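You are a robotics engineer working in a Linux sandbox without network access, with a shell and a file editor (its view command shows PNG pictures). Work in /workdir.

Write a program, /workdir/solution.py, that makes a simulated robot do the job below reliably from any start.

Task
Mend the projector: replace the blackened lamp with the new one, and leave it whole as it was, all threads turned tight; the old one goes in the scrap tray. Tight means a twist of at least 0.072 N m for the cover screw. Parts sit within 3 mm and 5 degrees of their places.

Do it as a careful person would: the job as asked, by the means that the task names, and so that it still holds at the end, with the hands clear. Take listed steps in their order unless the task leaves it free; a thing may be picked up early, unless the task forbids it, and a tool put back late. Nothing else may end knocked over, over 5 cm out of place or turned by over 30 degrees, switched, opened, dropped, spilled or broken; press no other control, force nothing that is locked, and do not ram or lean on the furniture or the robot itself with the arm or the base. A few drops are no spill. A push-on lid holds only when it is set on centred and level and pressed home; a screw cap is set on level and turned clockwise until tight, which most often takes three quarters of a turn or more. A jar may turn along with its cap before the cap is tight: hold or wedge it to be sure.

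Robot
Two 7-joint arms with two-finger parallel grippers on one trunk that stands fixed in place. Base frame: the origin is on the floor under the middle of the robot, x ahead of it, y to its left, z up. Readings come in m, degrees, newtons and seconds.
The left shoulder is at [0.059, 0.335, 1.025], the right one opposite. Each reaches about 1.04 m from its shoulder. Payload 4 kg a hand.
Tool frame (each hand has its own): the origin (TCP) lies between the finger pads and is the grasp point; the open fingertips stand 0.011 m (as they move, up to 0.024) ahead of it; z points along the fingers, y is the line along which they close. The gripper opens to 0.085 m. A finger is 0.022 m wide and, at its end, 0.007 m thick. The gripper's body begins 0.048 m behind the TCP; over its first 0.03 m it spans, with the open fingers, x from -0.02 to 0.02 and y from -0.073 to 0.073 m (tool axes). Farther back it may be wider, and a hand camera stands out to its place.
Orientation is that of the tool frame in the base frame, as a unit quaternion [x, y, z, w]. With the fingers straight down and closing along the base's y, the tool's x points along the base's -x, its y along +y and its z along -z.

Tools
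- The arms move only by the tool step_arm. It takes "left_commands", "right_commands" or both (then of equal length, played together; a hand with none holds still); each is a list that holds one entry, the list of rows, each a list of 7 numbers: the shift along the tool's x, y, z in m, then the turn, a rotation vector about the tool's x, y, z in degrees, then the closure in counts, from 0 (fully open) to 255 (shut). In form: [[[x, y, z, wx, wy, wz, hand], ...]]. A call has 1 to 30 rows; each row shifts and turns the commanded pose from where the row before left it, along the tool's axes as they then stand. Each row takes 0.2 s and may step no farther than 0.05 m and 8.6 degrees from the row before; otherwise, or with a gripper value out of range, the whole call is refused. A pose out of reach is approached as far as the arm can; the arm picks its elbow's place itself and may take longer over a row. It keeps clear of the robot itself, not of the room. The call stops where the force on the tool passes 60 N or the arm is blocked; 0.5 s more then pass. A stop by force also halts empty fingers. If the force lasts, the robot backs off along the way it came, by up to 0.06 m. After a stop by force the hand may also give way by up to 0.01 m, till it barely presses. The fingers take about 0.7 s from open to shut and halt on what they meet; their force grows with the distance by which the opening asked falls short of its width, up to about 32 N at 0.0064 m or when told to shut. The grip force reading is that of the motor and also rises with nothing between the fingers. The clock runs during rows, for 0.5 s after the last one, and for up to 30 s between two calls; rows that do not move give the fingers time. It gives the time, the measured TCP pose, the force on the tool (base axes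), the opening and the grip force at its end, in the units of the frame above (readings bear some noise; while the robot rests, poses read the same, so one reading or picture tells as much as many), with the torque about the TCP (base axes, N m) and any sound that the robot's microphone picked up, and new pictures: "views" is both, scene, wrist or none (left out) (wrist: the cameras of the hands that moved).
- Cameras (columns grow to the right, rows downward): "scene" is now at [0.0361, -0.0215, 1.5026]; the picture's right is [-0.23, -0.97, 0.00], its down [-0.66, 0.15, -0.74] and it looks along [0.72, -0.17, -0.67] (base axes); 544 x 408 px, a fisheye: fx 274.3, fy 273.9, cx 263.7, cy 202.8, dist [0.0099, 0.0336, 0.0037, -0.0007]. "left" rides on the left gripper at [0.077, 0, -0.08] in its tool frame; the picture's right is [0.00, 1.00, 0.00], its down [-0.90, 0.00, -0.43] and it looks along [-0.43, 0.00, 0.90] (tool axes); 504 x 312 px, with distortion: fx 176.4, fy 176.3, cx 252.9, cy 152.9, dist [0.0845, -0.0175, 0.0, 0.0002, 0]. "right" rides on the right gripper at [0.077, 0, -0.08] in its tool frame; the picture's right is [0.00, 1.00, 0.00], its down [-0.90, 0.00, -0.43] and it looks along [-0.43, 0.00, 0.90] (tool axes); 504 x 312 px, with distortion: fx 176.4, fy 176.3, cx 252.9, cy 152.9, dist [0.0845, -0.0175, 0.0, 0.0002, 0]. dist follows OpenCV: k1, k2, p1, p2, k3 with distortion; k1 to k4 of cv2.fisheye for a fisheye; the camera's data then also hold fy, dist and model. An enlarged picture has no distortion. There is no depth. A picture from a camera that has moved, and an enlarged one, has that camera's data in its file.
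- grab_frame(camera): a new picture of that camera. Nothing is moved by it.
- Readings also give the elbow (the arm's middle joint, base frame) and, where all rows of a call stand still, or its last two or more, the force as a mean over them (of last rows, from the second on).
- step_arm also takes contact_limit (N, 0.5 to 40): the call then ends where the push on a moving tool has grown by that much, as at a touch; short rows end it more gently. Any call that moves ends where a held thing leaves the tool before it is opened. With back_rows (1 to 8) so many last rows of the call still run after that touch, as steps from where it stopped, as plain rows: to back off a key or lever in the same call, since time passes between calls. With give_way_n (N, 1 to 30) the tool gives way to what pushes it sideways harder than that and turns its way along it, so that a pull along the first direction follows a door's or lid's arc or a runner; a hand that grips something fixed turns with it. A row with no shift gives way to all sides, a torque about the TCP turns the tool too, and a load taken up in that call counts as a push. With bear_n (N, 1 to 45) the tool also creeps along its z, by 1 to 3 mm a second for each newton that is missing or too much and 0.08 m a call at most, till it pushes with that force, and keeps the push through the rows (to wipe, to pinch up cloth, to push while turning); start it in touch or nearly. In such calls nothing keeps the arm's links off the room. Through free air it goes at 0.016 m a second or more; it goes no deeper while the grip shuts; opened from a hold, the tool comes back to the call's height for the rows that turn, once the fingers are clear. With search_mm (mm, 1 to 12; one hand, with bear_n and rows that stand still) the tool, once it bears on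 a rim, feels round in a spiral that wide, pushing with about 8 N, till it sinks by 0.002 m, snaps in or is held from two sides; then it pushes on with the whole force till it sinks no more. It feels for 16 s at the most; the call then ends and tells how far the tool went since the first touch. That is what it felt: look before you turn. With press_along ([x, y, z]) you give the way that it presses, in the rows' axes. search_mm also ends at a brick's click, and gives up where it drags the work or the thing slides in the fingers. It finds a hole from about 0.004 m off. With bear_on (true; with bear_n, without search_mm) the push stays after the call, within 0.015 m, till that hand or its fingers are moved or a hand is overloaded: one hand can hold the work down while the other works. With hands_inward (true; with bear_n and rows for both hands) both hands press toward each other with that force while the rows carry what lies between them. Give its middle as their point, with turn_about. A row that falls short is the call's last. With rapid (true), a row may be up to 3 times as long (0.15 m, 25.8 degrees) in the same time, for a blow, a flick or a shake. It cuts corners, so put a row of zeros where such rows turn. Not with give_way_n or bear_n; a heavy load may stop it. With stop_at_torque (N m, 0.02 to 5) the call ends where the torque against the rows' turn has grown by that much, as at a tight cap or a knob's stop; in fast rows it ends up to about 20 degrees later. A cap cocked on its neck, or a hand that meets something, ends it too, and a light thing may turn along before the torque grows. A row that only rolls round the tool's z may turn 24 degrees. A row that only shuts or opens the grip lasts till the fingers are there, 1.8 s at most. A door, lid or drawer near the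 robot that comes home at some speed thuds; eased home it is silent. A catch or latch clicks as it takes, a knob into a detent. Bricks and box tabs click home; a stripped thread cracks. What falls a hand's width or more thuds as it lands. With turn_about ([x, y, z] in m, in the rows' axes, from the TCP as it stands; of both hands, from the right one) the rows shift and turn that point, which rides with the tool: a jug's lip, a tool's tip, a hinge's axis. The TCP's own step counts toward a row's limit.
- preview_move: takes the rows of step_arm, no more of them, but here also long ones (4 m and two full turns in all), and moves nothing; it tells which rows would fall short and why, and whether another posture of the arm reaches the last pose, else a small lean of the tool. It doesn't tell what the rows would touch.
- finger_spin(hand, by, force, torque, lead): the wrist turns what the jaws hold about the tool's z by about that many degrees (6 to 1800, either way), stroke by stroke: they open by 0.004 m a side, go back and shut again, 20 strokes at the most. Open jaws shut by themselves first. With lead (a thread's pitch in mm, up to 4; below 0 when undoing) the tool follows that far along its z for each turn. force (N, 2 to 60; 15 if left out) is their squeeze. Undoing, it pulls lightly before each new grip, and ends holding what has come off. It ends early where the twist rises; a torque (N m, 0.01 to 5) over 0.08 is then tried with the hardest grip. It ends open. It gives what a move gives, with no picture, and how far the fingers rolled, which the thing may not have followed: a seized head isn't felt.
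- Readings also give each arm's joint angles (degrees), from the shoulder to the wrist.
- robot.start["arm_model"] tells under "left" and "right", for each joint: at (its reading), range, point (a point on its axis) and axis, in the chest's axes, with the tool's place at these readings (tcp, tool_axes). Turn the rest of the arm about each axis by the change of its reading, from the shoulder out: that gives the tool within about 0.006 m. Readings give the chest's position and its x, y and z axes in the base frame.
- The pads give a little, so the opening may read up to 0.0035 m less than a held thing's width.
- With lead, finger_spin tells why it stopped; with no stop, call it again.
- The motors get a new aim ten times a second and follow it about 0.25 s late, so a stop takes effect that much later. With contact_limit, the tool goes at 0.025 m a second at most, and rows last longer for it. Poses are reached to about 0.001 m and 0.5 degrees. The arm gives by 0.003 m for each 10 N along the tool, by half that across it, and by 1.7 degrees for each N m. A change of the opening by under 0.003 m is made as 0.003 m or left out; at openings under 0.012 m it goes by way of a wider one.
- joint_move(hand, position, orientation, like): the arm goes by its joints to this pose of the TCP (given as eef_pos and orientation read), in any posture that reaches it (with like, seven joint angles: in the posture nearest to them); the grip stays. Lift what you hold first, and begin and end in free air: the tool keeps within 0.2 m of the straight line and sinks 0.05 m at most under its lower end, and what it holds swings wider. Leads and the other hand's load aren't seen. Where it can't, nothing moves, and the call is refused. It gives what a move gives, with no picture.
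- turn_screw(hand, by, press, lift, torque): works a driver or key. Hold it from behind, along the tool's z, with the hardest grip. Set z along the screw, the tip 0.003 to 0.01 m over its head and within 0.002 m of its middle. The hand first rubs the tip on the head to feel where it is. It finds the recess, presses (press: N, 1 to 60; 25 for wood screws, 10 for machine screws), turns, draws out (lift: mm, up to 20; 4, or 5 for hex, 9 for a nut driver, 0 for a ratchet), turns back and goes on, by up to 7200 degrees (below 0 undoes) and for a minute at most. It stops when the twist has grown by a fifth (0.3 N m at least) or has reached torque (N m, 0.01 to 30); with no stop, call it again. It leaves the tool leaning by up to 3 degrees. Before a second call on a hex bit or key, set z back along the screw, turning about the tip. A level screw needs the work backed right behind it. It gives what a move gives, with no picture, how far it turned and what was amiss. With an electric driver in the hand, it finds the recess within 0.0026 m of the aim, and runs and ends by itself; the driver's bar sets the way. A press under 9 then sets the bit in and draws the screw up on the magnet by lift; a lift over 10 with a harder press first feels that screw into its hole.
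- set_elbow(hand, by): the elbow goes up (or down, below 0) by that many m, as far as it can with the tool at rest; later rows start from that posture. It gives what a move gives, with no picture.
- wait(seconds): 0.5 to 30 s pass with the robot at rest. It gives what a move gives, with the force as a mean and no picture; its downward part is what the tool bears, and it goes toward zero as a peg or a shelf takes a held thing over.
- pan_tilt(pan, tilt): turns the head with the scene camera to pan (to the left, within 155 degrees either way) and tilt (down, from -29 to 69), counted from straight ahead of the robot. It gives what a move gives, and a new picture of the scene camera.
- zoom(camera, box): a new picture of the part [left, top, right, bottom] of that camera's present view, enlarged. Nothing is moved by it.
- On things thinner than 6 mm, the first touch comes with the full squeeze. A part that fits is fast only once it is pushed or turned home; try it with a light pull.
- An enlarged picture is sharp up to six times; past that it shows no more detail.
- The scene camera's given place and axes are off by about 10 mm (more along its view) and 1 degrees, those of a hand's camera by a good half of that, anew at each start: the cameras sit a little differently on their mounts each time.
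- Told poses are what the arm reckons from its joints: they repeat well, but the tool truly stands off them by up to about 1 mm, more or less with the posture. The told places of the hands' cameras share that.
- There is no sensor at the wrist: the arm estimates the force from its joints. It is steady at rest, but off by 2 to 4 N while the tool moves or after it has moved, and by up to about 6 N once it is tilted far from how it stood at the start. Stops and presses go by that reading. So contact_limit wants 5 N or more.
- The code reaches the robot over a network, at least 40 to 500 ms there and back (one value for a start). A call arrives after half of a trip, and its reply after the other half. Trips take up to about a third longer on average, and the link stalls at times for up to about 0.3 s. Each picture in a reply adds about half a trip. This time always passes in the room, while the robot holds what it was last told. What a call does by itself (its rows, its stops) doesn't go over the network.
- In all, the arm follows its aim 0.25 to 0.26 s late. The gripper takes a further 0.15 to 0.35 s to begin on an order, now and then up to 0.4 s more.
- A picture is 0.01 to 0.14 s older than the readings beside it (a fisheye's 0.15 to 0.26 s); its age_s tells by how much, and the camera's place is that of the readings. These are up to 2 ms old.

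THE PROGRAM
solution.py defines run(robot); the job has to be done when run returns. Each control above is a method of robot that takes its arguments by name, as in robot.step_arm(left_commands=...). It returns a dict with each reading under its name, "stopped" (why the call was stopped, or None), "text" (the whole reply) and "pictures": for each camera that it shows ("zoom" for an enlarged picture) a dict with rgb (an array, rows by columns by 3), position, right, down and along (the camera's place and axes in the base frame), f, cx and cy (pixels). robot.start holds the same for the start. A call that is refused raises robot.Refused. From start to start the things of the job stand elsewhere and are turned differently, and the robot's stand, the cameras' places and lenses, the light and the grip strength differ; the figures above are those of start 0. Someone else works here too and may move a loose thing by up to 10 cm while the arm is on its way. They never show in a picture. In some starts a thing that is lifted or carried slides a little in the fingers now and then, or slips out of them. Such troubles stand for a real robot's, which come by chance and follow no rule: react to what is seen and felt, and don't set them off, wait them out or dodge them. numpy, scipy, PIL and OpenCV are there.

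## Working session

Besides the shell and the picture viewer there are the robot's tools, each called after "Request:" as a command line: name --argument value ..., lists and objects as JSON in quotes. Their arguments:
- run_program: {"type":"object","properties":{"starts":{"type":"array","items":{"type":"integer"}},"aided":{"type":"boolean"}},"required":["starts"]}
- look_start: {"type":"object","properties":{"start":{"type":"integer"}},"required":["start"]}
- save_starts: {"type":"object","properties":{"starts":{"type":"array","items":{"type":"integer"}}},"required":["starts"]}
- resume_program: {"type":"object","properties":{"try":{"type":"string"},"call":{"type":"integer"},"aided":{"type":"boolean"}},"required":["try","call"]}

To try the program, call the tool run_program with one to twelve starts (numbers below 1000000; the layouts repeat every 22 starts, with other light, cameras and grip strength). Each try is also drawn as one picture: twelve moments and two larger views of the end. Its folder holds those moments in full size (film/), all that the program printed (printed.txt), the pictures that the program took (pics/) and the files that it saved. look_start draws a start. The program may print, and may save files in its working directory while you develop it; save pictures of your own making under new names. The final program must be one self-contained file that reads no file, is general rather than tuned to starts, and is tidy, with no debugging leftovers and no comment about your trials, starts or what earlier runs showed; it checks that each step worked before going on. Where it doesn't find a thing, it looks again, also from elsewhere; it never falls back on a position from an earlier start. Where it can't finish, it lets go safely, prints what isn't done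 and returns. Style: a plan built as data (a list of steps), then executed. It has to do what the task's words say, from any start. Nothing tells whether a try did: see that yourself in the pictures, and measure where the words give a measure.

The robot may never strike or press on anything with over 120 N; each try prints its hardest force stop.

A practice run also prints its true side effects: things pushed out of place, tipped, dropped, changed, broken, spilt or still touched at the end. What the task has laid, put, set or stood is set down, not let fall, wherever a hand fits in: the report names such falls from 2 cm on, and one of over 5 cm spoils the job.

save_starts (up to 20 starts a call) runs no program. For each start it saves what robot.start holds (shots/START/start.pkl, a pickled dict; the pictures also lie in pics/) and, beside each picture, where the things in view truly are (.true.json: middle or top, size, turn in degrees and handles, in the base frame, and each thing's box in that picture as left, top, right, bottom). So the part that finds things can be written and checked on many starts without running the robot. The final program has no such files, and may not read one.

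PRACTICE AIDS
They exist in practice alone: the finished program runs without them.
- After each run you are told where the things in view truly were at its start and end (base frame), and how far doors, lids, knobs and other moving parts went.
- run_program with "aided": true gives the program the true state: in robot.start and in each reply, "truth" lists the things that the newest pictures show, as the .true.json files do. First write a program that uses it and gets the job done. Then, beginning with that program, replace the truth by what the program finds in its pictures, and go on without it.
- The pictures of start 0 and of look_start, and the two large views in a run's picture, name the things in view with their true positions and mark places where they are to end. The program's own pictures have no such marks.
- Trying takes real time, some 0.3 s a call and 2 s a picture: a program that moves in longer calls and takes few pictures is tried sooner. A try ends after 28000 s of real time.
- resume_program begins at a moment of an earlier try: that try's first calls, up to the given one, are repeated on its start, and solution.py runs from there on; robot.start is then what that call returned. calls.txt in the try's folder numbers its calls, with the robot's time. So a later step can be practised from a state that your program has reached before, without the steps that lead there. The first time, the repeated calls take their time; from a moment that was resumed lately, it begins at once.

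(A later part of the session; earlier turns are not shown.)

```bash
cd /workdir && cat dev/hooks.py && cat lg.sh resume.sh build.sh && W=170 ./lg.sh 040 6 'STEP 3' 'zzzz' 120
```

```text
# ======== DEV HOOKS
import builtins, time, os, traceback
from PIL import Image
np.set_printoptions(precision=4,suppress=True,linewidth=200)
T0=time.time(); STATE={'t':0,'truth':{},'n':0,'calls':0,'last':{}}
def log(*a):
    with open('log.txt','a') as f: builtins.print('%5.0f c%d'%(STATE['t'],STATE['calls']),*a,file=f)
def print(*a): builtins.print(*a); log(*a)
class Proxy:
    def __init__(s,r): s.r=r; s.start=r.start; s.Refused=r.Refused
    def __getattr__(s,n):
        f=getattr(s.r,n)
        def g(**k):
            r=f(**k); STATE['calls']+=1; STATE['t']=r.get('t',STATE['t'])
            if 't' in r and 'left_eef_pos' in r: STATE['last']=r
            if r.get('truth'):
                STATE['truth']={}
                for t in r['truth']:
                    if 'centre' in t: STATE['truth'].setdefault(t['name'],[]).append(t)
            if n=='step_arm':
                h='left' if 'left_commands' in k else 'right'
                ex=' | '.join(l for l in r['text'].split('\n') if not l.startswith(('left_','right_','t:','chest','head','right joints','left joints','stopped')))
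                o={a:b for a,b in k.items() if 'commands' not in a and a!='press_along'}
                if VERBOSE or STATE.get('more',0)>0 or r['stopped'] or ex.strip() or 'bear_n' in k:
                    log('   ',h,len(k[h+'_commands'][0]),o,r[h+'_eef_pos'],'F',r[h+'_contact_force'],'T',r[h+'_ft_torque'][2],'w',r[h+'_gripper_width'],'g',r[h+'_grip_force'],'j',[round(a) for a in r[h+'_joint angles']],(r['stopped'] or '')[:70],ex[:200])
            if n=='step_arm': STATE['more']=2 if 'bear_n' in k and len(k[h+'_commands'][0])>10 else STATE.get('more',0)-1
            if n=='joint_move': log('    JOINT_MOVE',r[k['hand']+'_joint angles'])
            if n=='preview_move': log('    preview',r['text'][:120])
            if n=='zoom': STATE['pic']=r['pictures']['zoom']
            return r
        return g
VERBOSE=False
TN={'projector':('projector',(-.0595,0,.0028)),'new lamp':('lamp',(0,0,.0285)),'blackened lamp':('blackened lamp',(0,0,.0285)),'scrap tray':('scrap tray',(0,0,.0125)),'screwdriver':('stubby screwdriver',(-.0028,0,.0477)),'heat shield':('heat shield',(0,0,.033)),'cover':('lamp cover',(0,0,.0358))}
def versus(part,pose):
    if pose is None or part.name not in TN: return ''
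    n,c=TN[part.name]; t=STATE['truth'].get(n)
    if not t: return 'no truth'
    t=t[0]; return 'err %s yaw %.1f/%s tilt %.1f/%s'%(((apply(pose,c)-t['centre'])*1000).round(1),wrapped(yaw_of(pose)),t['yaw'],angle_between(pose[:3,2],Z),t['tilt'])
def keep(view,shapes,pose,tag):
    im=view.raw.copy(); STATE['n']+=1
    if pose is not None:
        for t,_,px,n in outline(view,shapes,pose,5):
            for u in px:
                if abs(u)<3000: cv2.circle(im,(int(round(u.real)),int(round(u.imag))),0,(0,255,0),-1)
    n='v%03d_%s'%(STATE['n'],tag.replace(' ','')); Image.fromarray(im).save(n+'.jpg',quality=90)
    import pickle; pickle.dump(dict(pic=view.pic,hand=view.hand,camera=view.camera,pose=pose,truth=STATE['truth']),open(n+'.pkl','wb')); return n[:4]
_vi=View.__init__
def vi(s,p,h,m): _vi(s,p,h,m); s.raw=p['rgb']; s.pic=p; STATE['view']=s
View.__init__=vi
_loc=locate
def locate(view,shapes,*a):
    m=_loc(view,shapes,*a); STATE['loc']=(view,shapes,m); return m
_fit=fit
def fit(views,*a,**k):
    m=_fit(views,*a,**k); STATE.setdefault('fits',[]).append(m.score); return m
def wrap(cls,name,after=None,before=None):
    f=getattr(cls,name)
    def g(s,*a,**k):
        if before: before(s,*a)
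        r=f(s,*a,**k)
        if after: after(s,r,*a)
        return r
    setattr(cls,name,g)
def a_ex(s,m,arm,part,guess,*a):
    v,sh,_=STATE['loc']; log('  examine',arm.name,part.name,keep(v,sh,m.pose,part.name),'score %.2f'%m.score,m.pose[:3,3],'d %.2f'%distance(v.eye,m.pose[:3,3]),versus(part,m.pose))
wrap(Bench,'examine',a_ex)
def b_cg(arm): STATE['grip']=arm.grip; STATE['fits']=[]
def a_cg(arm,r):
    v=STATE['view']; D=inverse(STATE['grip'])@arm.grip; p=arm.held
    log('  grip',p.name,keep(v,p.shapes,v.hand@arm.grip,'grip'),'sc %.2f'%max(STATE['fits']),'moved',((arm.grip-STATE['grip'])[:3,3]*1000).round(1),'turn',turn_of(arm.grip@inverse(STATE['grip'])).round(1),'w',arm.opening,'new',versus(p,v.hand@arm.grip))
wrap(Arm,'check_grip',a_cg,b_cg)
wrap(Head,'calibrate',lambda s,r,sh,p:log('  head',keep(STATE['view'],[],None,'head'),(s.mount[:3,3]*1000).round(1),turn_of(s.mount).round(2),'%.2f'%STATE['fits'][-1]))
wrap(Bench,'check_seat',lambda s,r,arm,part:log('  seat',part.name,keep(STATE['view'],part.shapes,part.pose,'seat'),np.round(STATE['fits'][-3:],2),versus(part,part.pose)))
wrap(Job,'swings',lambda s,r,arm,screw,way,lead:log('  swings',arm.name,s.screws.index(screw),'radial %.0f'%arm.bearing_to(s.hole_of(screw)),[np.round([w.room[0],w.room[-1],w.start,w.angle]).tolist() for w in r[:2]],'w',arm.opening,'tilt %.0f'%angle_between(s.driver_over(arm,screw,0,0)[:3,2],-Z)))
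wrap(Arm,'calibrate',lambda s,r:log('  mount',s.name,((inverse(CAMERA_MOUNT)@s.mount)[:3,3]*1000).round(1),turn_of(inverse(CAMERA_MOUNT)@s.mount).round(2),'%.2f'%STATE['fits'][-1]))
_si=sightings
def sightings(views,part,*a):
    t=time.time(); r=_si(views,part,*a); log('  sightings',part.name,'%.1fs'%(time.time()-t),keep(views[-1],part.shapes,r[0].pose if r else None,'wide'),[(round(m.score,2),apply(m.pose,part.middle).round(3).tolist()) for m in r[:3]],versus(part,r[0].pose) if r else ''); return r
def hand(arm,p): return '%s %s tilt %.0f posture %s'%(arm.name,p[:3,3],angle_between(p[:3,2],-Z),np.round(arm.posture(p),3))
_ap=Bench.approach
def ap(s,thing,plan,look):
    def p():
        o=plan(); log('  plan',thing.name,'cost %.1f'%o.cost,hand(o.arm,o.pose if not o.arm.held else o.pose@inverse(o.arm.grip))); return o
    return _ap(s,thing,p,look)
Bench.approach=ap
wrap(Bench,'take',lambda s,arm,part,*a:log('  taken',part.name,'w',arm.opening,'g',STATE['last'][arm.name+'_grip_force'],'j',STATE['last'][arm.name+'_joint angles']))
wrap(Bench,'free_spots',lambda s,r,part:log('  spots',keep(STATE['view'],[],None,'spots'),[p[:2].round(2).tolist() for p in r]))
wrap(Bench,'push_home',lambda s,r,arm,home:log('  home',((arm.pose-home)[:3,3]*1000).round(1)),lambda s,arm,home:log('  touched',((arm.pose-home)[:3,3]*1000).round(1),hand(arm,home)))
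def tscrew(job,screw):
    h=job.hole_of(screw); return [(t['yaw'],t['tilt'],t['foot_top_z'][1],((np.array(t['centre'])-h)[:2]*1000).round(1).tolist()) for t in STATE['truth'].get('cover screw',[]) if distance(t['centre'][:2],h[:2])<.02]
def a_sl(s,r,screw):
    v,sh,m=STATE['loc']; log('  slots',s.screws.index(screw),keep(v,sh,m.pose,'slots'),'score %.2f'%m.score,'bearing %.1f'%((r+yaw_of(s.projector.pose))%90),'off',((m.pose[:2,3]-s.hole_of(screw)[:2])*1000).round(1),'true',[t[0]%90 for t in tscrew(s,screw)],tscrew(s,screw))
wrap(Job,'slots_of',a_sl)
wrap(Job,'spin',lambda s,r,screw,way,st:log('  spin',s.screws.index(screw),way,len(st),'height %.1f hold %s seated %.1f'%(r[0]*1000,r[1],screw.seated*1000)))
import pickle,base64,zlib
PARTS=['projector','leaflet','tray','driver','new_lamp','old_lamp','shield','cover']
class Pk(pickle.Pickler):
    def persistent_id(s,o):
        j=STATE['job']
        if o is j.arms[0].robot: return 'robot'
        for n in PARTS:
            if o is getattr(j,n): return n
        for i,a in enumerate(j.arms):
            if o is a: return 'arm%d'%i
def snapshot(job,name):
    import io
    d=dict(job={k:v for k,v in vars(job).items() if k not in PARTS+['arms','parts','screws','head']},head=job.head.mount,screws=[vars(s) for s in job.screws],
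      arms=[{k:({a:b for a,b in v.items() if a!='rgb'} if k=='lens' else v) for k,v in vars(a).items()} for a in job.arms],
      parts={n:{k:v for k,v in vars(getattr(job,n)).items() if k in('pose','origin','lost_at')} for n in PARTS},calls=STATE['calls'])
    f=io.BytesIO(); Pk(f).dump(d); open('snap_%s_c%d.pkl'%(name,STATE['calls']),'wb').write(f.getvalue())
def restore(job,blob):
    import io
    class U(pickle.Unpickler):
        def persistent_load(s,n): return job.arms[0].robot if n=='robot' else job.arms[int(n[3])] if n.startswith('arm') else getattr(job,n)
    d=U(io.BytesIO(blob)).load(); vars(job).update(d['job']); job.head.mount=d['head']
    for s,v in zip(job.screws,d['screws']): vars(s).update(v)
    for a,v in zip(job.arms,d['arms']): vars(a).update(v)
    for n,v in d['parts'].items(): vars(getattr(job,n)).update(v)
    STATE['calls']=d['calls']
RESUME=None; EXPERIMENT=None
_ji=Job.__init__
def ji(s,robot):
    if RESUME:
        r=robot.pan_tilt(pan=0,tilt=45); r['pictures'].update(left=None,right=None); robot.start=r
    _ji(s,robot); STATE['job']=s
    if RESUME:
        restore(s,zlib.decompress(base64.b64decode(RESUME))); STATE['calls']+=1
        for a in s.arms: a.read(r)
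Job.__init__=ji
_run=run
def run(robot):
    global PLAN
    def mk(i,st):
        def act(job,*a):
            log('STEP',i,st.task,'real %.0f'%(time.time()-T0)); snapshot(job,'%02d'%i)
            try: getattr(job,st.action.__name__)(*a)
            except (Trouble,robot.Refused) as e: log('TROUBLE',e,[f.name for f in traceback.extract_tb(e.__traceback__) if f.name!='g'][1:]); snapshot(job,'trouble'); raise
        return st._replace(action=act)
    PLAN=[mk(i,s) for i,s in enumerate(PLAN) if KEEP(i)]
    try:
        _run(Proxy(robot))
        if EXPERIMENT: EXPERIMENT(STATE['job'])
    except Exception: log(traceback.format_exc()); raise
    log('END real %.0f'%(time.time()-T0))
KEEP=lambda i:True
#!/bin/bash
# lg.sh RUN START FROMPATTERN [grep -v pattern] [head]
sed -n "/$3/,\$p" /workdir/runs/$1_start$2/log.txt | grep -Ev "${4:-sightings}" | sed -E 's/ stopped in row ([0-9]+) \((left|right) hand\): the force on the tool.*/ TOUCH \1/; s/  +/ /g' | cut -c1-${W:-190} | head -${5:-60}
#!/bin/bash
# resume.sh SNAPFILE 'extra python' : dev build that restores the snapshot
cd /workdir; b=$(python3 -c "import zlib,base64,sys;print(base64.b64encode(zlib.compress(open('$1','rb').read())).decode())")
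n=$(basename $1 | sed -E 's/snap_0?([0-9]+)_.*/\1/'); case $n in snap*) n=99;; esac
./build.sh dev "RESUME='$b'\nKEEP=lambda i:i>=$n\n$2"
#!/bin/bash
# ./build.sh final | ./build.sh dev ['extra python']
cd /workdir; cat src/*.py > solution.py
if [ "$1" = dev ]; then cat dev/hooks.py >> solution.py; echo -e "$2" >> solution.py; fi
python3 -m py_compile solution.py && wc -l solution.py
 84 c61 STEP 3 break the cover screws loose real 146
 84 c61 plan projector cost 1.6 right [ 0.6497 -0.0195 0.9361] tilt 10 posture [ 0.67 50.39 74.161 52.204]
 90 c65 examine right projector v016 score 0.99 [0.6717 0.0829 0.8072] d 0.23 err [ 2. -0.8 0. ] yaw -116.3/-116.0 tilt 0.0/0
 90 c66 slots 0 v017 score 0.83 bearing 63.7 off [0.2 0.4] true [64.0] [(-116.0, 0, 0.887, [-1.0, 1.5])]
 90 c66 plan projector cost 1.5 right [0.6272 0.0759 0.9366] tilt 10 posture [ 0.683 52.993 73.434 10.239]
 94 c70 examine right projector v018 score 0.98 [0.6712 0.0833 0.8072] d 0.23 err [ 1.6 -0.4 -0. ] yaw -116.3/-116.0 tilt 0.0/0
 94 c71 slots 1 v019 score 0.87 bearing 63.4 off [-0.3 -0.6] true [64.0] [(-116.0, 0, 0.887, [-0.9, 0.4])]
 101 c75 spots v020 [[0.54, 0.5], [0.58, 0.54], [0.5, 0.53], [0.62, 0.57], [0.68, 0.59], [0.57, 0.59], [0.55, 0.33], [0.45, 0.52], [0.55, 0.45], [0.55, 0.38], [0.59, 0.49
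 101 c75 plan new lamp cost 4.1 left [ 0.7274 -0.0592 0.7947] tilt 20 posture [ 0.709 71.791 65.244 57.305]
 110 c78 examine left new lamp v021 score 0.93 [ 0.7293 -0.0556 0.7467] d 0.23 err [-0.7 0.4 -0.8] yaw 0.0/50.0 tilt 0.0/0
 125 c88 taken new lamp w 0.0248 g 44.6 j [43.5, 67.0, 32.8, 29.8, -15.6, 72.8, -45.4]
 125 c89 grip new lamp v022 sc 0.80 moved [-0.4 -0.2 0.1] turn [-0.1 -0. -2.3] w 0.0248 new err [-0.7 0.2 -1.5] yaw 2.7/51.0 tilt 1.0/0
 134 c94 grip new lamp v023 sc 0.82 moved [ 1.2 -0.6 -1.4] turn [0.2 0. 3. ] w 0.0248 new err [ 0.1 -0.6 0.3] yaw 87.1/138.0 tilt 0.9/1
 148 c101 left 29 {'contact_limit': 6} [0.5438, 0.4935, 0.7858] F [-2.2, -0.1, 1.9] T -0.06 w 0.0248 g 45.3 j [21, 55, 48, 93, -25, 47, -75] TOUCH 27
 155 c106 examine left new lamp v024 score 0.85 [0.5426 0.497 0.7377] d 0.23 err [-0.4 -1. -1.8] yaw 89.9/141.0 tilt 0.0/0
 155 c106 plan screwdriver cost 2.6 right [ 0.6814 -0.0808 0.7777] tilt 5 posture [ 0.685 66.599 72.236 -113.815]
 174 c113 examine right screwdriver v025 score 0.86 [ 0.6845 -0.1524 0.7568] d 0.20 err [ 0.7 -0.3 0.9] yaw 92.2/-87.0 tilt 83.5/0
 189 c123 taken screwdriver w 0.0356 g 44.1 j [34.5, 63.6, 36.7, 39.1, -27.5, 84.6, -100.4]
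 189 c124 grip screwdriver v026 sc 0.87 moved [0.3 1.1 0.1] turn [-0.1 0.9 1.2] w 0.0356 new err [ 0.6 0.8 -1.1] yaw 91.5/-88.0 tilt 84.7/1
 189 c124 swings right 0 radial 32 [[-7.0, 107.0, 42.0, 55.0]] w 0.0356 tilt 80
 189 c124 plan projector cost 0.0 right [ 0.6812 -0.0701 0.7857] tilt 106 posture [ 0.891 111.241 132.821 -103.967]
 194 c127 examine right projector v027 score 0.95 [0.6724 0.0882 0.8042] d 0.26 err [ 2.6 4.6 -3. ] yaw -116.1/-116.0 tilt 0.0/0
 197 c129 swings right 0 radial 32 [[-7.0, 107.0, 42.0, 55.0]] w 0.0356 tilt 80
 197 c130 preview every row is in reach
 199 c132 grip screwdriver v028 sc 0.88 moved [-0.1 -0.1 0.3] turn [-0. 0.2 0.1] w 0.0356 new err [ 1.5 -0.6 -0.6] yaw 42.1/-129.0 tilt 0.1/85
 208 c138 right 11 {'contact_limit': 5} [0.6596, 0.0396, 0.9594] F [0.0, -0.1, 0.6] T -0.17 w 0.0356 g 44.1 j [25, 47, 2, 114, -160, 63, -6] TOUCH 9
 214 c139 right 25 {'bear_n': 6} [0.6721, 0.0351, 0.9594] F [-1.4, 0.3, 6.0] T -0.17 w 0.0356 g 44.0 j [7, 68, 4, 56, -84, 88, -55] 
 215 c140 right 3 {} [0.6712, 0.0344, 0.9593] F [2.9, 1.5, 4.8] T 0.06 w 0.0356 g 43.9 j [7, 64, 3, 64, -87, 83, -51] 
 217 c141 right 7 {'contact_limit': 30} [0.6712, 0.034, 0.9669] F [2.2, 0.6, -2.2] T 0.09 w 0.0356 g 44.1 j [7, 64, 3, 64, -86, 83, -52] 
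 219 c144 grip screwdriver v029 sc 0.90 moved [-0.6 -0.1 1.2] turn [-0. -0.9 -0.2] w 0.0356 new err [ 1.5 0.2 -0.8] yaw 74.0/-95.0 tilt 1.3/85
 219 c144 swings right 1 radial 37 [[7.0, 106.0, 42.0, 55.0]] w 0.0356 tilt 79
 219 c144 plan projector cost 0.0 right [0.6866 0.1088 0.9874] tilt 21 posture [ 0.892 73.644 122.766 -139.361]
 222 c146 examine right projector v030 score 0.98 [0.6724 0.083 0.8069] d 0.25 err [ 2.8 -0.7 -0.3] yaw -116.4/-116.0 tilt 0.0/0
 225 c148 swings right 1 radial 37 [[7.0, 106.0, 42.0, 55.0]] w 0.0356 tilt 79
 225 c149 preview every row is in reach
 227 c151 grip screwdriver v031 sc 0.86 moved [-0.1 -0.1 0.3] turn [-0. -0.2 -0.1] w 0.0356 new err [ 1.7 -0.1 0. ] yaw 41.7/-134.0 tilt 0.4/84
 235 c157 right 11 {'contact_limit': 5} [0.6635, 0.1127, 0.9624] F [2.5, 2.3, 0.1] T -0.2 w 0.0356 g 44.4 j [36, 48, 5, 107, -168, 54, -8] TOUCH 8
 241 c158 right 25 {'bear_n': 6} [0.6754, 0.1092, 0.9617] F [0.4, -0.7, 5.3] T 0.13 w 0.0356 g 43.9 j [13, 69, 4, 51, -86, 82, -60] 
 242 c159 right 3 {} [0.6743, 0.109, 0.9616] F [0.8, 0.4, 6.6] T 0.14 w 0.0356 g 44.3 j [14, 65, 3, 60, -89, 77, -56] 
 244 c160 right 7 {'contact_limit': 30} [0.6752, 0.1088, 0.9662] F [2.3, 0.5, -4.3] T 0.02 w 0.0356 g 43.8 j [14, 64, 3, 60, -89, 77, -56] 
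 247 c162 taken screwdriver w 0.0356 g 44.2 j [18.2, 49.9, 0.2, 92.0, -117.5, 56.2, -33.3]
 247 c163 grip screwdriver v032 sc 0.89 moved [ 0.1 0.3 -1.5] turn [-0. 1.1 0.3] w 0.0356 new err [ 2.2 1.2 -0.4] yaw 67.0/-108.0 tilt 1.3/82
 254 c167 grip screwdriver v033 sc 0.85 moved [ 0.5 -0. -1.1] turn [-0. 0.6 -0.1] w 0.0356 new err [ 0.4 0.5 -0.9] yaw 92.3/-87.0 tilt 84.4/1
 266 c171 right 29 {'contact_limit': 6} [0.682, -0.0786, 0.7778] F [-1.4, 0.2, 3.1] T 0.02 w 0.0356 g 44.0 j [36, 68, 40, 47, -35, 74, -95] TOUCH 26
 272 c176 examine right screwdriver v034 score 0.89 [ 0.6854 -0.1519 0.7567] d 0.20 err [0.3 0.2 0.9] yaw 92.5/-87.0 tilt 83.5/0
 272 c176 plan projector cost 1.4 right [0.6059 0.0614 0.9363] tilt 10 posture [ 0.678 51.981 76.456 -56.216]
 278 c180 examine right projector v035 score 0.99 [0.671 0.0836 0.8076] d 0.23 err [1.4 0. 0.4] yaw -116.3/-116.0 tilt 0.0/0
 278 c181 slots 0 v036 score 0.84 bearing 63.2 off [-0. 0.7] true [64.0] [(-116.0, 0, 0.887, [-0.3, 0.7])]
 278 c181 plan projector cost 1.3 right [0.6161 0.0905 0.937 ] tilt 10 posture [ 0.683 52.901 73.35 -8.272]
 284 c185 examine right projector v037 score 0.98 [0.6712 0.0834 0.8074] d 0.24 err [ 1.6 -0.3 0.2] yaw -116.3/-116.0 tilt 0.0/0
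 284 c186 slots 1 v038 score 0.82 bearing 63.3 off [-0.3 -0.5] true [64.0] [(-116.0, 0, 0.887, [-0.9, 0.2])]
 284 c186 plan screwdriver cost 2.7 right [ 0.6821 -0.0778 0.7776] tilt 5 posture [ 0.686 66.929 72.638 -113.563]
 291 c190 examine right screwdriver v039 score 0.87 [ 0.6856 -0.1521 0.7568] d 0.20 err [ 0.6 -0. 1. ] yaw 92.4/-87.0 tilt 83.5/0
 303 c197 taken screwdriver w 0.0356 g 44.8 j [34.8, 64.1, 39.0, 38.9, -29.7, 85.2, -99.3]
 303 c198 grip screwdriver v040 sc 0.86 moved [ 0. 0.7 -0.1] turn [-0.1 1.4 0.8] w 0.0356 new err [ 1.1 -0.4 -0.8] yaw 91.7/-87.0 tilt 84.8/0
 303 c198 swings right 0 radial 32 [[-7.0, 107.0, 30.0, 65.0]] w 0.0356 tilt 80
 303 c198 plan projector cost 0.0 right [ 0.6814 -0.0707 0.7853] tilt 105 posture [ 0.889 111.162 132.408 -103.991]
 314 c202 examine right projector v041 score 0.97 [0.6708 0.084 0.8078] d 0.25 err [1.3 0.3 0.6] yaw -116.4/-116.0 tilt 0.0/0
 316 c203 swings right 0 radial 32 [[-7.0, 107.0, 30.0, 65.0]] w 0.0356 tilt 80
 316 c204 preview every row is in reach
 319 c206 grip screwdriver v042 sc 0.86 moved [0. 0. 0.2] turn [-0. -0. -0.] w 0.0356 new err [0.3 0.9 1.3] yaw 30.0/-139.0 tilt 0.4/85
 325 c209 right 11 {'contact_limit': 5} [0.6541, 0.038, 0.9628] F [-0.3, 3.3, 1.5] T -0.51 w 0.0356 g 44.5 j [79, 103, 104, 118, 13, -72, 67] TOUCH 9
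 331 c210 right 29 {'bear_n': 6} [0.6679, 0.0298, 0.9607] F [-2.4, 0.1, 4.8] T -0.21 w 0.0356 g 44.7 j [28, 107, 126, 63, -34, -119, 71] 
 332 c211 right 3 {} [0.6668, 0.0299, 0.9607] F [-1.7, -0.2, 4.3] T 0.01 w 0.0356 g 44.6 j [30, 110, 129, 72, -37, -117, 66] 
 334 c212 right 7 {'contact_limit': 30} [0.6671, 0.0306, 0.9671] F [1.8, 1.0, -4.1] T -0.08 w 0.0356 g 44.9 j [30, 109, 129, 72, -36, -117, 65] 
 340 c215 grip screwdriver v043 sc 0.85 moved [ 0.1 0.2 -0.9] turn [-0. 0.7 0.2] w 0.0356 new err [0.9 0.8 0.8] yaw -6.8/-179.0 tilt 1.1/83
 340 c215 swings right 1 radial 37 [[7.0, 106.0, 30.0, 65.0]] w 0.0356 tilt 80
 340 c215 plan projector cost 0.0 right [0.7306 0.0386 0.9873] tilt 20 posture [ 0.897 73.644 123.737 143.934]
 347 c216 right 30 {} [0.5577, -0.2134, 1.024] F [-0.2, 2.6, -0.7] T -0.35 w 0.0356 g 45.3 j [70, 17, 61, 110, 175, -31, 176] right hand out of reach, approached as far a
 348 c217 right 14 {} [0.5578, -0.2133, 1.0238] F [-0.2, 2.7, -0.6] T -0.38 w 0.0356 g 45.0 j [70, 17, 61, 110, 175, -31, 176] right hand out of reach, approached as far 
 349 c218 right 19 {} [0.5578, -0.2133, 1.0238] F [-0.2, 2.7, -0.8] T -0.38 w 0.0356 g 44.7 j [70, 17, 61, 110, 175, -31, 176] right hand out of reach, approached as far 
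 349 c218 TROUBLE the right arm did not get where it should ['drive_screws', 'drive', 'ap', 'approach', 'go', 'make_way', 'rest', 'travel', 'move']
 349 c218 STEP 3 break the cover screws loose real 385
 349 c218 taken screwdriver w 0.0356 g 44.7 j [70.5, 16.7, 60.8, 109.5, 174.8, -30.7, 175.7]
 349 c219 grip screwdriver v044 sc 0.83 moved [-0.1 0. 0.4] turn [-0.1 -1. -0.1] w 0.0356 new err [ 0.1 -1. -0.5] yaw -176.3/9.0 tilt 111.9/29
 351 c220 right 19 {} [0.5578, -0.2133, 1.0238] F [-0.1, 2.7, -0.8] T -0.37 w 0.0356 g 44.6 j [70, 17, 61, 110, 175, -31, 176] right hand out of reach, approached as far 
 351 c221 right 19 {} [0.5578, -0.2133, 1.0238] F [-0.1, 2.8, -0.8] T -0.38 w 0.0356 g 44.6 j [70, 17, 61, 110, 175, -31, 176] right hand out of reach, approached as far 
 351 c221 TROUBLE the right arm did not get where it should ['drive_screws', 'put_driver_back', 'carry', 'put', 'go', 'make_way', 'rest', 'travel', 'move']
 351 c221 Could not break the cover screws loose: the right arm did not get where it should.
 351 c221 taken screwdriver w 0.0356 g 44.6 j [70.5, 16.7, 60.8, 109.5, 174.8, -30.7, 175.7]
 351 c222 grip screwdriver v045 sc 0.83 moved [ 0. -0. -0.] turn [-0.1 -0. -0. ] w 0.0356 new err [ 0.1 -1. -0.5] yaw -176.3/9.0 tilt 111.9/29
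 353 c223 right 19 {} [0.5578, -0.2133, 1.0238] F [-0.1, 2.7, -0.7] T -0.37 w 0.0356 g 44.9 j [70, 17, 61, 110, 175, -31, 176] right hand out of reach, approached as far 
 354 c224 right 19 {} [0.5578, -0.2133, 1.0238] F [-0.2, 2.7, -0.9] T -0.37 w 0.0356 g 44.5 j [70, 17, 61, 110, 175, -31, 176] right hand out of reach, approached as far 
 354 c224 taken screwdriver w 0.0356 g 44.5 j [70.5, 16.7, 60.8, 109.5, 174.8, -30.7, 175.7]
 354 c225 grip screwdriver v046 sc 0.83 moved [ 0.1 -0. -0.2] turn [-0.1 0.2 -0.1] w 0.0356 new err [ 0. -1. -0.5] yaw -176.3/9.0 tilt 112.1/29
 356 c226 right 19 {} [0.5578, -0.2133, 1.0238] F [-0.1, 2.7, -0.9] T -0.36 w 0.0356 g 44.7 j [70, 17, 61, 110, 175, -31, 176] right hand out of reach, approached as far 
 357 c227 right 19 {} [0.5578, -0.2133, 1.0238] F [-0.2, 2.7, -0.8] T -0.36 w 0.0356 g 45.1 j [70, 17, 61, 110, 175, -31, 176] right hand out of reach, approached as far 
 357 c227 Could not put away what is held: the right arm did not get where it should.
 412 c236 right 30 {'contact_limit': 6} [0.5563, -0.2137, 0.7799] F [-0.2, -1.1, 3.1] T -0.16 w 0.0356 g 44.2 j [38, 42, 22, 125, 168, 14, 173] TOUCH 9
 421 c242 right 19 {} [0.5559, -0.2154, 0.9907] F [0.7, 1.6, -0.4] T -0.37 w 0.0853 g 0.1 j [63, 18, 52, 113, 176, -25, 175] right hand out of reach, approached as far as
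 422 c243 right 19 {} [0.5554, -0.2145, 0.9911] F [1.1, 2.1, 0.0] T -0.43 w 0.0853 g 0.1 j [64, 18, 53, 113, 176, -25, 174] right hand out of reach, approached as far as 
 422 c244 right 19 {} [0.5553, -0.2134, 0.9913] F [0.7, 1.4, -0.4] T -0.41 w 0.0853 g 0.0 j [63, 18, 52, 113, 176, -25, 175] right hand out of reach, approached as far as
 423 c245 right 19 {} [0.554, -0.2128, 0.9913] F [0.0, 1.4, -0.5] T -0.35 w 0.0853 g 0.1 j [63, 17, 52, 113, 176, -25, 175] right hand out of reach, approached as far as 
 423 c245 Could not take the hands clear: the right arm did not get where it should.
 423 c245 Not done: .
 423 c245 END real 442
```

```bash
cd /workdir && W=175 ./lg.sh 040 1 'STEP 3' 'sightings|plan |preview|taken|examine|contact_limit.: 30' 130
```

```text
 111 c71 STEP 3 break the cover screws loose real 162
 117 c76 slots 0 v021 score 0.74 bearing 27.5 off [-0.7 0.7] true [28.0] [(-62.0, 0, 0.887, [-0.7, 0.1])]
 122 c81 slots 1 v023 score 0.88 bearing 27.1 off [ 0.1 -0.6] true [28.0] [(-62.0, 0, 0.887, [-0.2, -0.5])]
 143 c96 grip screwdriver v025 sc 0.86 moved [ 1.7 -2. -1.1] turn [ 0.1 0.2 -1.6] w 0.0361 new err [-0. 0.4 1.3] yaw 130.6/-49.0 tilt 83.6/0
 143 c96 swings left 0 radial 3 [[-114.0, 120.0, -84.0, 55.0], [-114.0, 120.0, 6.0, 55.0]] w 0.0361 tilt 59
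 154 c100 swings left 0 radial 3 [[-114.0, 120.0, -84.0, 55.0], [-114.0, 120.0, 6.0, 55.0]] w 0.0356 tilt 59
 155 c103 grip screwdriver v027 sc 0.78 moved [ 0.4 0. -0.5] turn [ 0. -0.3 -0.1] w 0.0356 new err [ 0.6 -0.2 2.1] yaw -83.5/101.0 tilt 0.3/83
 164 c109 left 11 {'contact_limit': 5} [0.5919, 0.3741, 0.9721] F [0.7, -1.5, 3.0] T -0.04 w 0.0356 g 31.7 j [-28, 49, 8, 73, -55, 94, -46] TOUCH 7
 170 c110 left 25 {'bear_n': 6} [0.5834, 0.3665, 0.9692] F [3.4, -3.4, 2.1] T -0.06 w 0.0356 g 31.9 j [-22, 25, 9, 126, -102, 52, -32] 
 171 c111 left 3 {} [0.5838, 0.368, 0.9691] F [1.7, -4.2, 3.7] T 0.18 w 0.0356 g 31.9 j [-24, 27, 9, 122, -95, 55, -35] 
 176 c115 grip screwdriver v028 sc 0.81 moved [-0.6 -0.3 1. ] turn [ 0. -0.9 -0.4] w 0.0356 new err [-0.1 -0.4 1.3] yaw -65.9/116.0 tilt 1.0/85
 176 c115 swings left 1 radial 9 [[-111.0, -12.0, -84.0, 55.0], [30.0, 129.0, 96.0, 34.0]] w 0.0356 tilt 57
 180 c118 swings left 1 radial 9 [[-111.0, -12.0, -84.0, 55.0], [30.0, 129.0, 96.0, 34.0]] w 0.0356 tilt 57
 182 c121 grip screwdriver v030 sc 0.85 moved [-0.6 0.1 1.1] turn [0. 0. 0.3] w 0.0356 new err [-0. -1.3 1.7] yaw -84.7/94.0 tilt 0.5/84
 188 c124 left 11 {'contact_limit': 5} [0.5317, 0.4273, 0.9701] F [-0.2, 0.9, 3.4] T -0.02 w 0.0356 g 31.7 j [-35, 47, 8, 77, -49, 97, -40] TOUCH 8
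 193 c125 left 25 {'bear_n': 6} [0.5212, 0.4204, 0.969] F [2.1, 0.0, 3.6] T 0.0 w 0.0352 g 32.0 j [-34, 23, 11, 129, -90, 58, -32] 
 195 c126 left 3 {} [0.5218, 0.4212, 0.969] F [1.7, -1.4, 5.7] T -0.01 w 0.0352 g 31.7 j [-35, 25, 12, 125, -84, 61, -34] 
 200 c130 grip screwdriver v031 sc 0.86 moved [ 0.3 0.3 -0.7] turn [-0. 0.3 0.6] w 0.0352 new err [ 0.1 -1.2 1.7] yaw -71.7/113.0 tilt 0.7/83
 209 c134 grip screwdriver v032 sc 0.86 moved [ 0.4 0. -0.7] turn [ 0. -0.1 -0.5] w 0.0352 new err [-0.3 -0.1 0.9] yaw 129.5/-50.0 tilt 83.0/4
 224 c141 left 29 {'contact_limit': 6} [0.7335, 0.3516, 0.7798] F [1.9, -0.8, 3.6] T 0.09 w 0.0352 g 31.5 j [-19, 58, -13, 71, -19, 41, 79] TOUCH 20
 236 c151 slots 0 v035 score 0.76 bearing 27.3 off [-0.6 0.3] true [28.0] [(-62.0, 0, 0.887, [-0.5, 0.5])]
 240 c156 slots 1 v037 score 0.85 bearing 59.8 off [ 0.1 -0.5] true [60.0] [(-30.0, 0, 0.887, [0.0, -0.4])]
 262 c171 grip screwdriver v039 sc 0.84 moved [ 0.7 0.2 -0.6] turn [-0.1 -0.2 1.7] w 0.0361 new err [0.1 0.4 0.1] yaw 126.9/-52.0 tilt 83.5/0
 262 c171 swings left 0 radial 3 [[-114.0, 123.0, -96.0, 65.0], [-114.0, 123.0, -6.0, 65.0]] w 0.0361 tilt 59
 272 c175 swings left 0 radial 3 [[-114.0, 120.0, -96.0, 65.0], [-114.0, 120.0, -6.0, 65.0]] w 0.0361 tilt 59
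 274 c178 grip screwdriver v041 sc 0.86 moved [-0.1 -0. 0.3] turn [-0. 0.4 -0.2] w 0.0361 new err [ 0.9 -1. 1.2] yaw -96.3/93.0 tilt 0.2/84
 283 c184 left 11 {'contact_limit': 5} [0.5956, 0.3757, 0.9712] F [0.4, -1.8, 3.7] T -0.03 w 0.0361 g 32.0 j [-28, 58, 2, 54, -48, 106, -52] TOUCH 7
 289 c185 left 29 {'bear_n': 6} [0.5817, 0.3706, 0.9694] F [1.9, 1.4, 1.2] T 0.01 w 0.0356 g 31.9 j [-28, 27, 5, 123, -96, 52, -38] 
 291 c186 left 3 {} [0.5824, 0.3718, 0.9694] F [0.1, 2.0, 4.9] T -0.04 w 0.0356 g 32.5 j [-29, 28, 5, 119, -89, 56, -40] 
 295 c190 grip screwdriver v042 sc 0.82 moved [ 0.6 -0.1 -1.3] turn [-0. 0.4 0. ] w 0.0356 new err [ 0. -0.9 1.6] yaw -66.0/125.0 tilt 0.7/83
 305 c194 grip screwdriver v043 sc 0.83 moved [ 0.2 -0.5 -0.2] turn [ 0.1 -0.6 -0.5] w 0.0348 new err [-0.7 0.5 1.3] yaw 128.9/-51.0 tilt 83.2/4
 316 c198 left 29 {'contact_limit': 6} [0.7352, 0.3524, 0.7795] F [-0.3, -0.2, 1.9] T 0.08 w 0.0348 g 32.4 j [-18, 59, -13, 69, -17, 43, 75] TOUCH 22
 328 c208 slots 0 v046 score 0.82 bearing 27.7 off [-0.4 0.4] true [28.0] [(-62.0, 0, 0.887, [-0.5, 0.4])]
 350 c223 grip screwdriver v048 sc 0.85 moved [ 0.1 0.1 -0.9] turn [-0. 0. 0.3] w 0.0356 new err [0. 0.2 0.7] yaw 128.2/-51.0 tilt 83.6/1
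 350 c223 swings left 0 radial 3 [[-114.0, 120.0, -84.0, 55.0], [-114.0, 120.0, 6.0, 55.0]] w 0.0356 tilt 59
 360 c227 swings left 0 radial 3 [[-114.0, 120.0, -84.0, 55.0], [-114.0, 120.0, 6.0, 55.0]] w 0.0356 tilt 59
 362 c230 grip screwdriver v050 sc 0.81 moved [-0.1 -0.2 0.2] turn [ 0. 0.3 -0.1] w 0.0356 new err [ 0.4 -1. 0.6] yaw -84.8/101.0 tilt 0.7/83
 370 c236 left 11 {'contact_limit': 5} [0.5927, 0.3761, 0.9713] F [1.6, -1.4, 2.9] T -0.18 w 0.0356 g 31.9 j [-31, 50, 1, 71, -52, 94, -50] TOUCH 7
 376 c237 left 25 {'bear_n': 6} [0.5817, 0.3682, 0.9711] F [2.3, -2.0, 2.8] T 0.05 w 0.0356 g 31.5 j [-29, 25, 2, 125, -100, 49, -34] 
 377 c238 left 3 {} [0.582, 0.3695, 0.9711] F [1.6, -1.6, 2.8] T -0.03 w 0.0356 g 32.0 j [-31, 27, 2, 122, -92, 53, -37] 
 382 c242 grip screwdriver v051 sc 0.80 moved [-0.2 0.1 0. ] turn [-0. -0.7 -0. ] w 0.0356 new err [ 0.8 -0.6 1.6] yaw -66.6/123.0 tilt 0.3/83
 391 c246 grip screwdriver v052 sc 0.86 moved [ 0.2 -0.4 -0.2] turn [ 0.1 -0.7 -0.6] w 0.0348 new err [-0. 0.3 1.3] yaw 129.1/-51.0 tilt 82.8/6
 406 c253 left 29 {'contact_limit': 6} [0.7361, 0.3546, 0.7795] F [2.2, -2.5, 2.2] T -0.01 w 0.0348 g 32.0 j [-20, 59, -16, 69, -15, 42, 75] TOUCH 21
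 418 c263 slots 0 v055 score 0.81 bearing 27.6 off [-0.4 0.4] true [28.0] [(-62.0, 0, 0.887, [-0.7, 0.4])]
 439 c278 grip screwdriver v057 sc 0.86 moved [ 0.6 0.2 -1. ] turn [-0. -0.2 -0. ] w 0.0348 new err [ 0.2 -0.3 0.7] yaw 129.1/-51.0 tilt 84.3/7
 439 c278 swings left 0 radial 3 [[-114.0, 120.0, -108.0, 65.0], [-114.0, 120.0, -18.0, 65.0]] w 0.0348 tilt 59
 449 c282 swings left 0 radial 3 [[-114.0, 120.0, -108.0, 65.0], [-114.0, 120.0, -18.0, 65.0]] w 0.0343 tilt 59
 452 c285 grip screwdriver v059 sc 0.76 moved [ 1. 3.1 -1.1] turn [-0.1 1.2 2.4] w 0.0343 new err [1.8 1. 1.4] yaw -109.9/71.0 tilt 2.3/85
 462 c291 left 11 {'contact_limit': 5} [0.5972, 0.3743, 0.9664] F [2.1, -0.9, 3.2] T -0.37 w 0.0343 g 31.7 j [-28, 67, -10, 36, -38, 117, -58] TOUCH 11
 468 c292 left 29 {'bear_n': 6} [0.5833, 0.3713, 0.9663] F [2.8, -2.4, 4.5] T -0.04 w 0.0343 g 31.7 j [-41, 33, -9, 114, -79, 55, -42] 
 469 c293 left 3 {} [0.5836, 0.3721, 0.9663] F [2.6, -3.3, 5.2] T -0.01 w 0.0343 g 31.6 j [-41, 35, -8, 109, -73, 59, -45] 
 474 c297 grip screwdriver v060 sc 0.84 moved [-4.7 -3.1 6.7] turn [ 0.1 -6.1 -2.7] w 0.0341 new err [ 0.1 -0.4 1.7] yaw -65.3/177.0 tilt 6.3/90
 483 c301 grip screwdriver v061 sc 0.87 moved [ 3. -0.3 -3.7] turn [ 0. 3.4 -0.5] w 0.0341 new err [ 0.3 -0.4 2.3] yaw 129.1/-52.0 tilt 86.8/10
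 498 c308 left 29 {'contact_limit': 6} [0.7365, 0.3553, 0.781] F [2.3, -0.4, 1.1] T -0.04 w 0.0341 g 31.7 j [-23, 60, -22, 69, -7, 41, 70] TOUCH 21
 510 c318 slots 0 v064 score 0.83 bearing 27.7 off [-0.4 0.4] true [28.0] [(-62.0, 0, 0.887, [-0.4, 0.7])]
 531 c333 grip screwdriver v066 sc 0.84 moved [ 1.3 -2.8 -0.8] turn [ 0. -0.5 -2.8] w 0.0361 new err [0.7 1.4 1.6] yaw 133.3/-49.0 tilt 83.8/21
 531 c333 swings left 0 radial 3 [[-117.0, 120.0, -84.0, 55.0], [-117.0, 120.0, 6.0, 55.0]] w 0.0361 tilt 59
 541 c337 swings left 0 radial 3 [[-117.0, 120.0, -84.0, 55.0], [-117.0, 120.0, 6.0, 55.0]] w 0.0361 tilt 59
 543 c340 grip screwdriver v068 sc 0.84 moved [-0. 0.2 0.1] turn [-0. 0.4 0.5] w 0.0361 new err [-0.5 -0.4 1.8] yaw -84.3/77.0 tilt 0.5/83
 551 c346 left 11 {'contact_limit': 5} [0.5913, 0.3767, 0.9704] F [0.7, -1.6, 2.6] T -0.02 w 0.0361 g 31.4 j [-36, 50, -7, 73, -47, 89, -50] TOUCH 8
 557 c347 left 25 {'bear_n': 6} [0.5816, 0.3692, 0.9681] F [3.4, 0.7, 4.3] T -0.09 w 0.0361 g 31.5 j [-36, 26, -8, 127, -104, 44, -27] 
 558 c348 left 3 {} [0.5818, 0.3704, 0.9682] F [3.2, -0.5, 4.7] T 0.01 w 0.0361 g 31.8 j [-38, 28, -8, 123, -95, 47, -32] 
 564 c352 grip screwdriver v069 sc 0.80 moved [ 1.1 -0. -2. ] turn [ 0. 1.1 -0.2] w 0.0361 new err [-0.8 -0.8 0.6] yaw -68.9/96.0 tilt 1.4/82
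 573 c356 grip screwdriver v070 sc 0.86 moved [-0.6 0.9 1. ] turn [ 0. -1.2 0.8] w 0.0348 new err [0.1 0.2 0.8] yaw 129.4/-52.0 tilt 82.6/16
 588 c363 left 29 {'contact_limit': 6} [0.7332, 0.3537, 0.78] F [1.2, -0.4, 1.2] T 0.12 w 0.0348 g 28.0 j [-22, 59, -22, 70, -5, 40, 68] TOUCH 21
 600 c373 slots 0 v073 score 0.84 bearing 45.6 off [-0.5 0.3] true [45.0] [(-45.0, 0, 0.887, [-0.6, 0.5])]
 600 c373 TROUBLE the driver does not turn the screws ['drive_screws']
 604 c375 STEP 3 break the cover screws loose real 645
 607 c379 slots 0 v075 score 0.86 bearing 45.2 off [-0.5 0.4] true [45.0] [(-45.0, 0, 0.887, [-0.5, 0.3])]
 626 c390 TROUBLE the screwdriver slipped out of the fingers ['drive_screws', 'take_driver', 'take', 'move', 'play']
 626 c390 Could not break the cover screws loose: the screwdriver slipped out of the fingers.
 636 c395 Not done: .
 636 c395 END real 667
```

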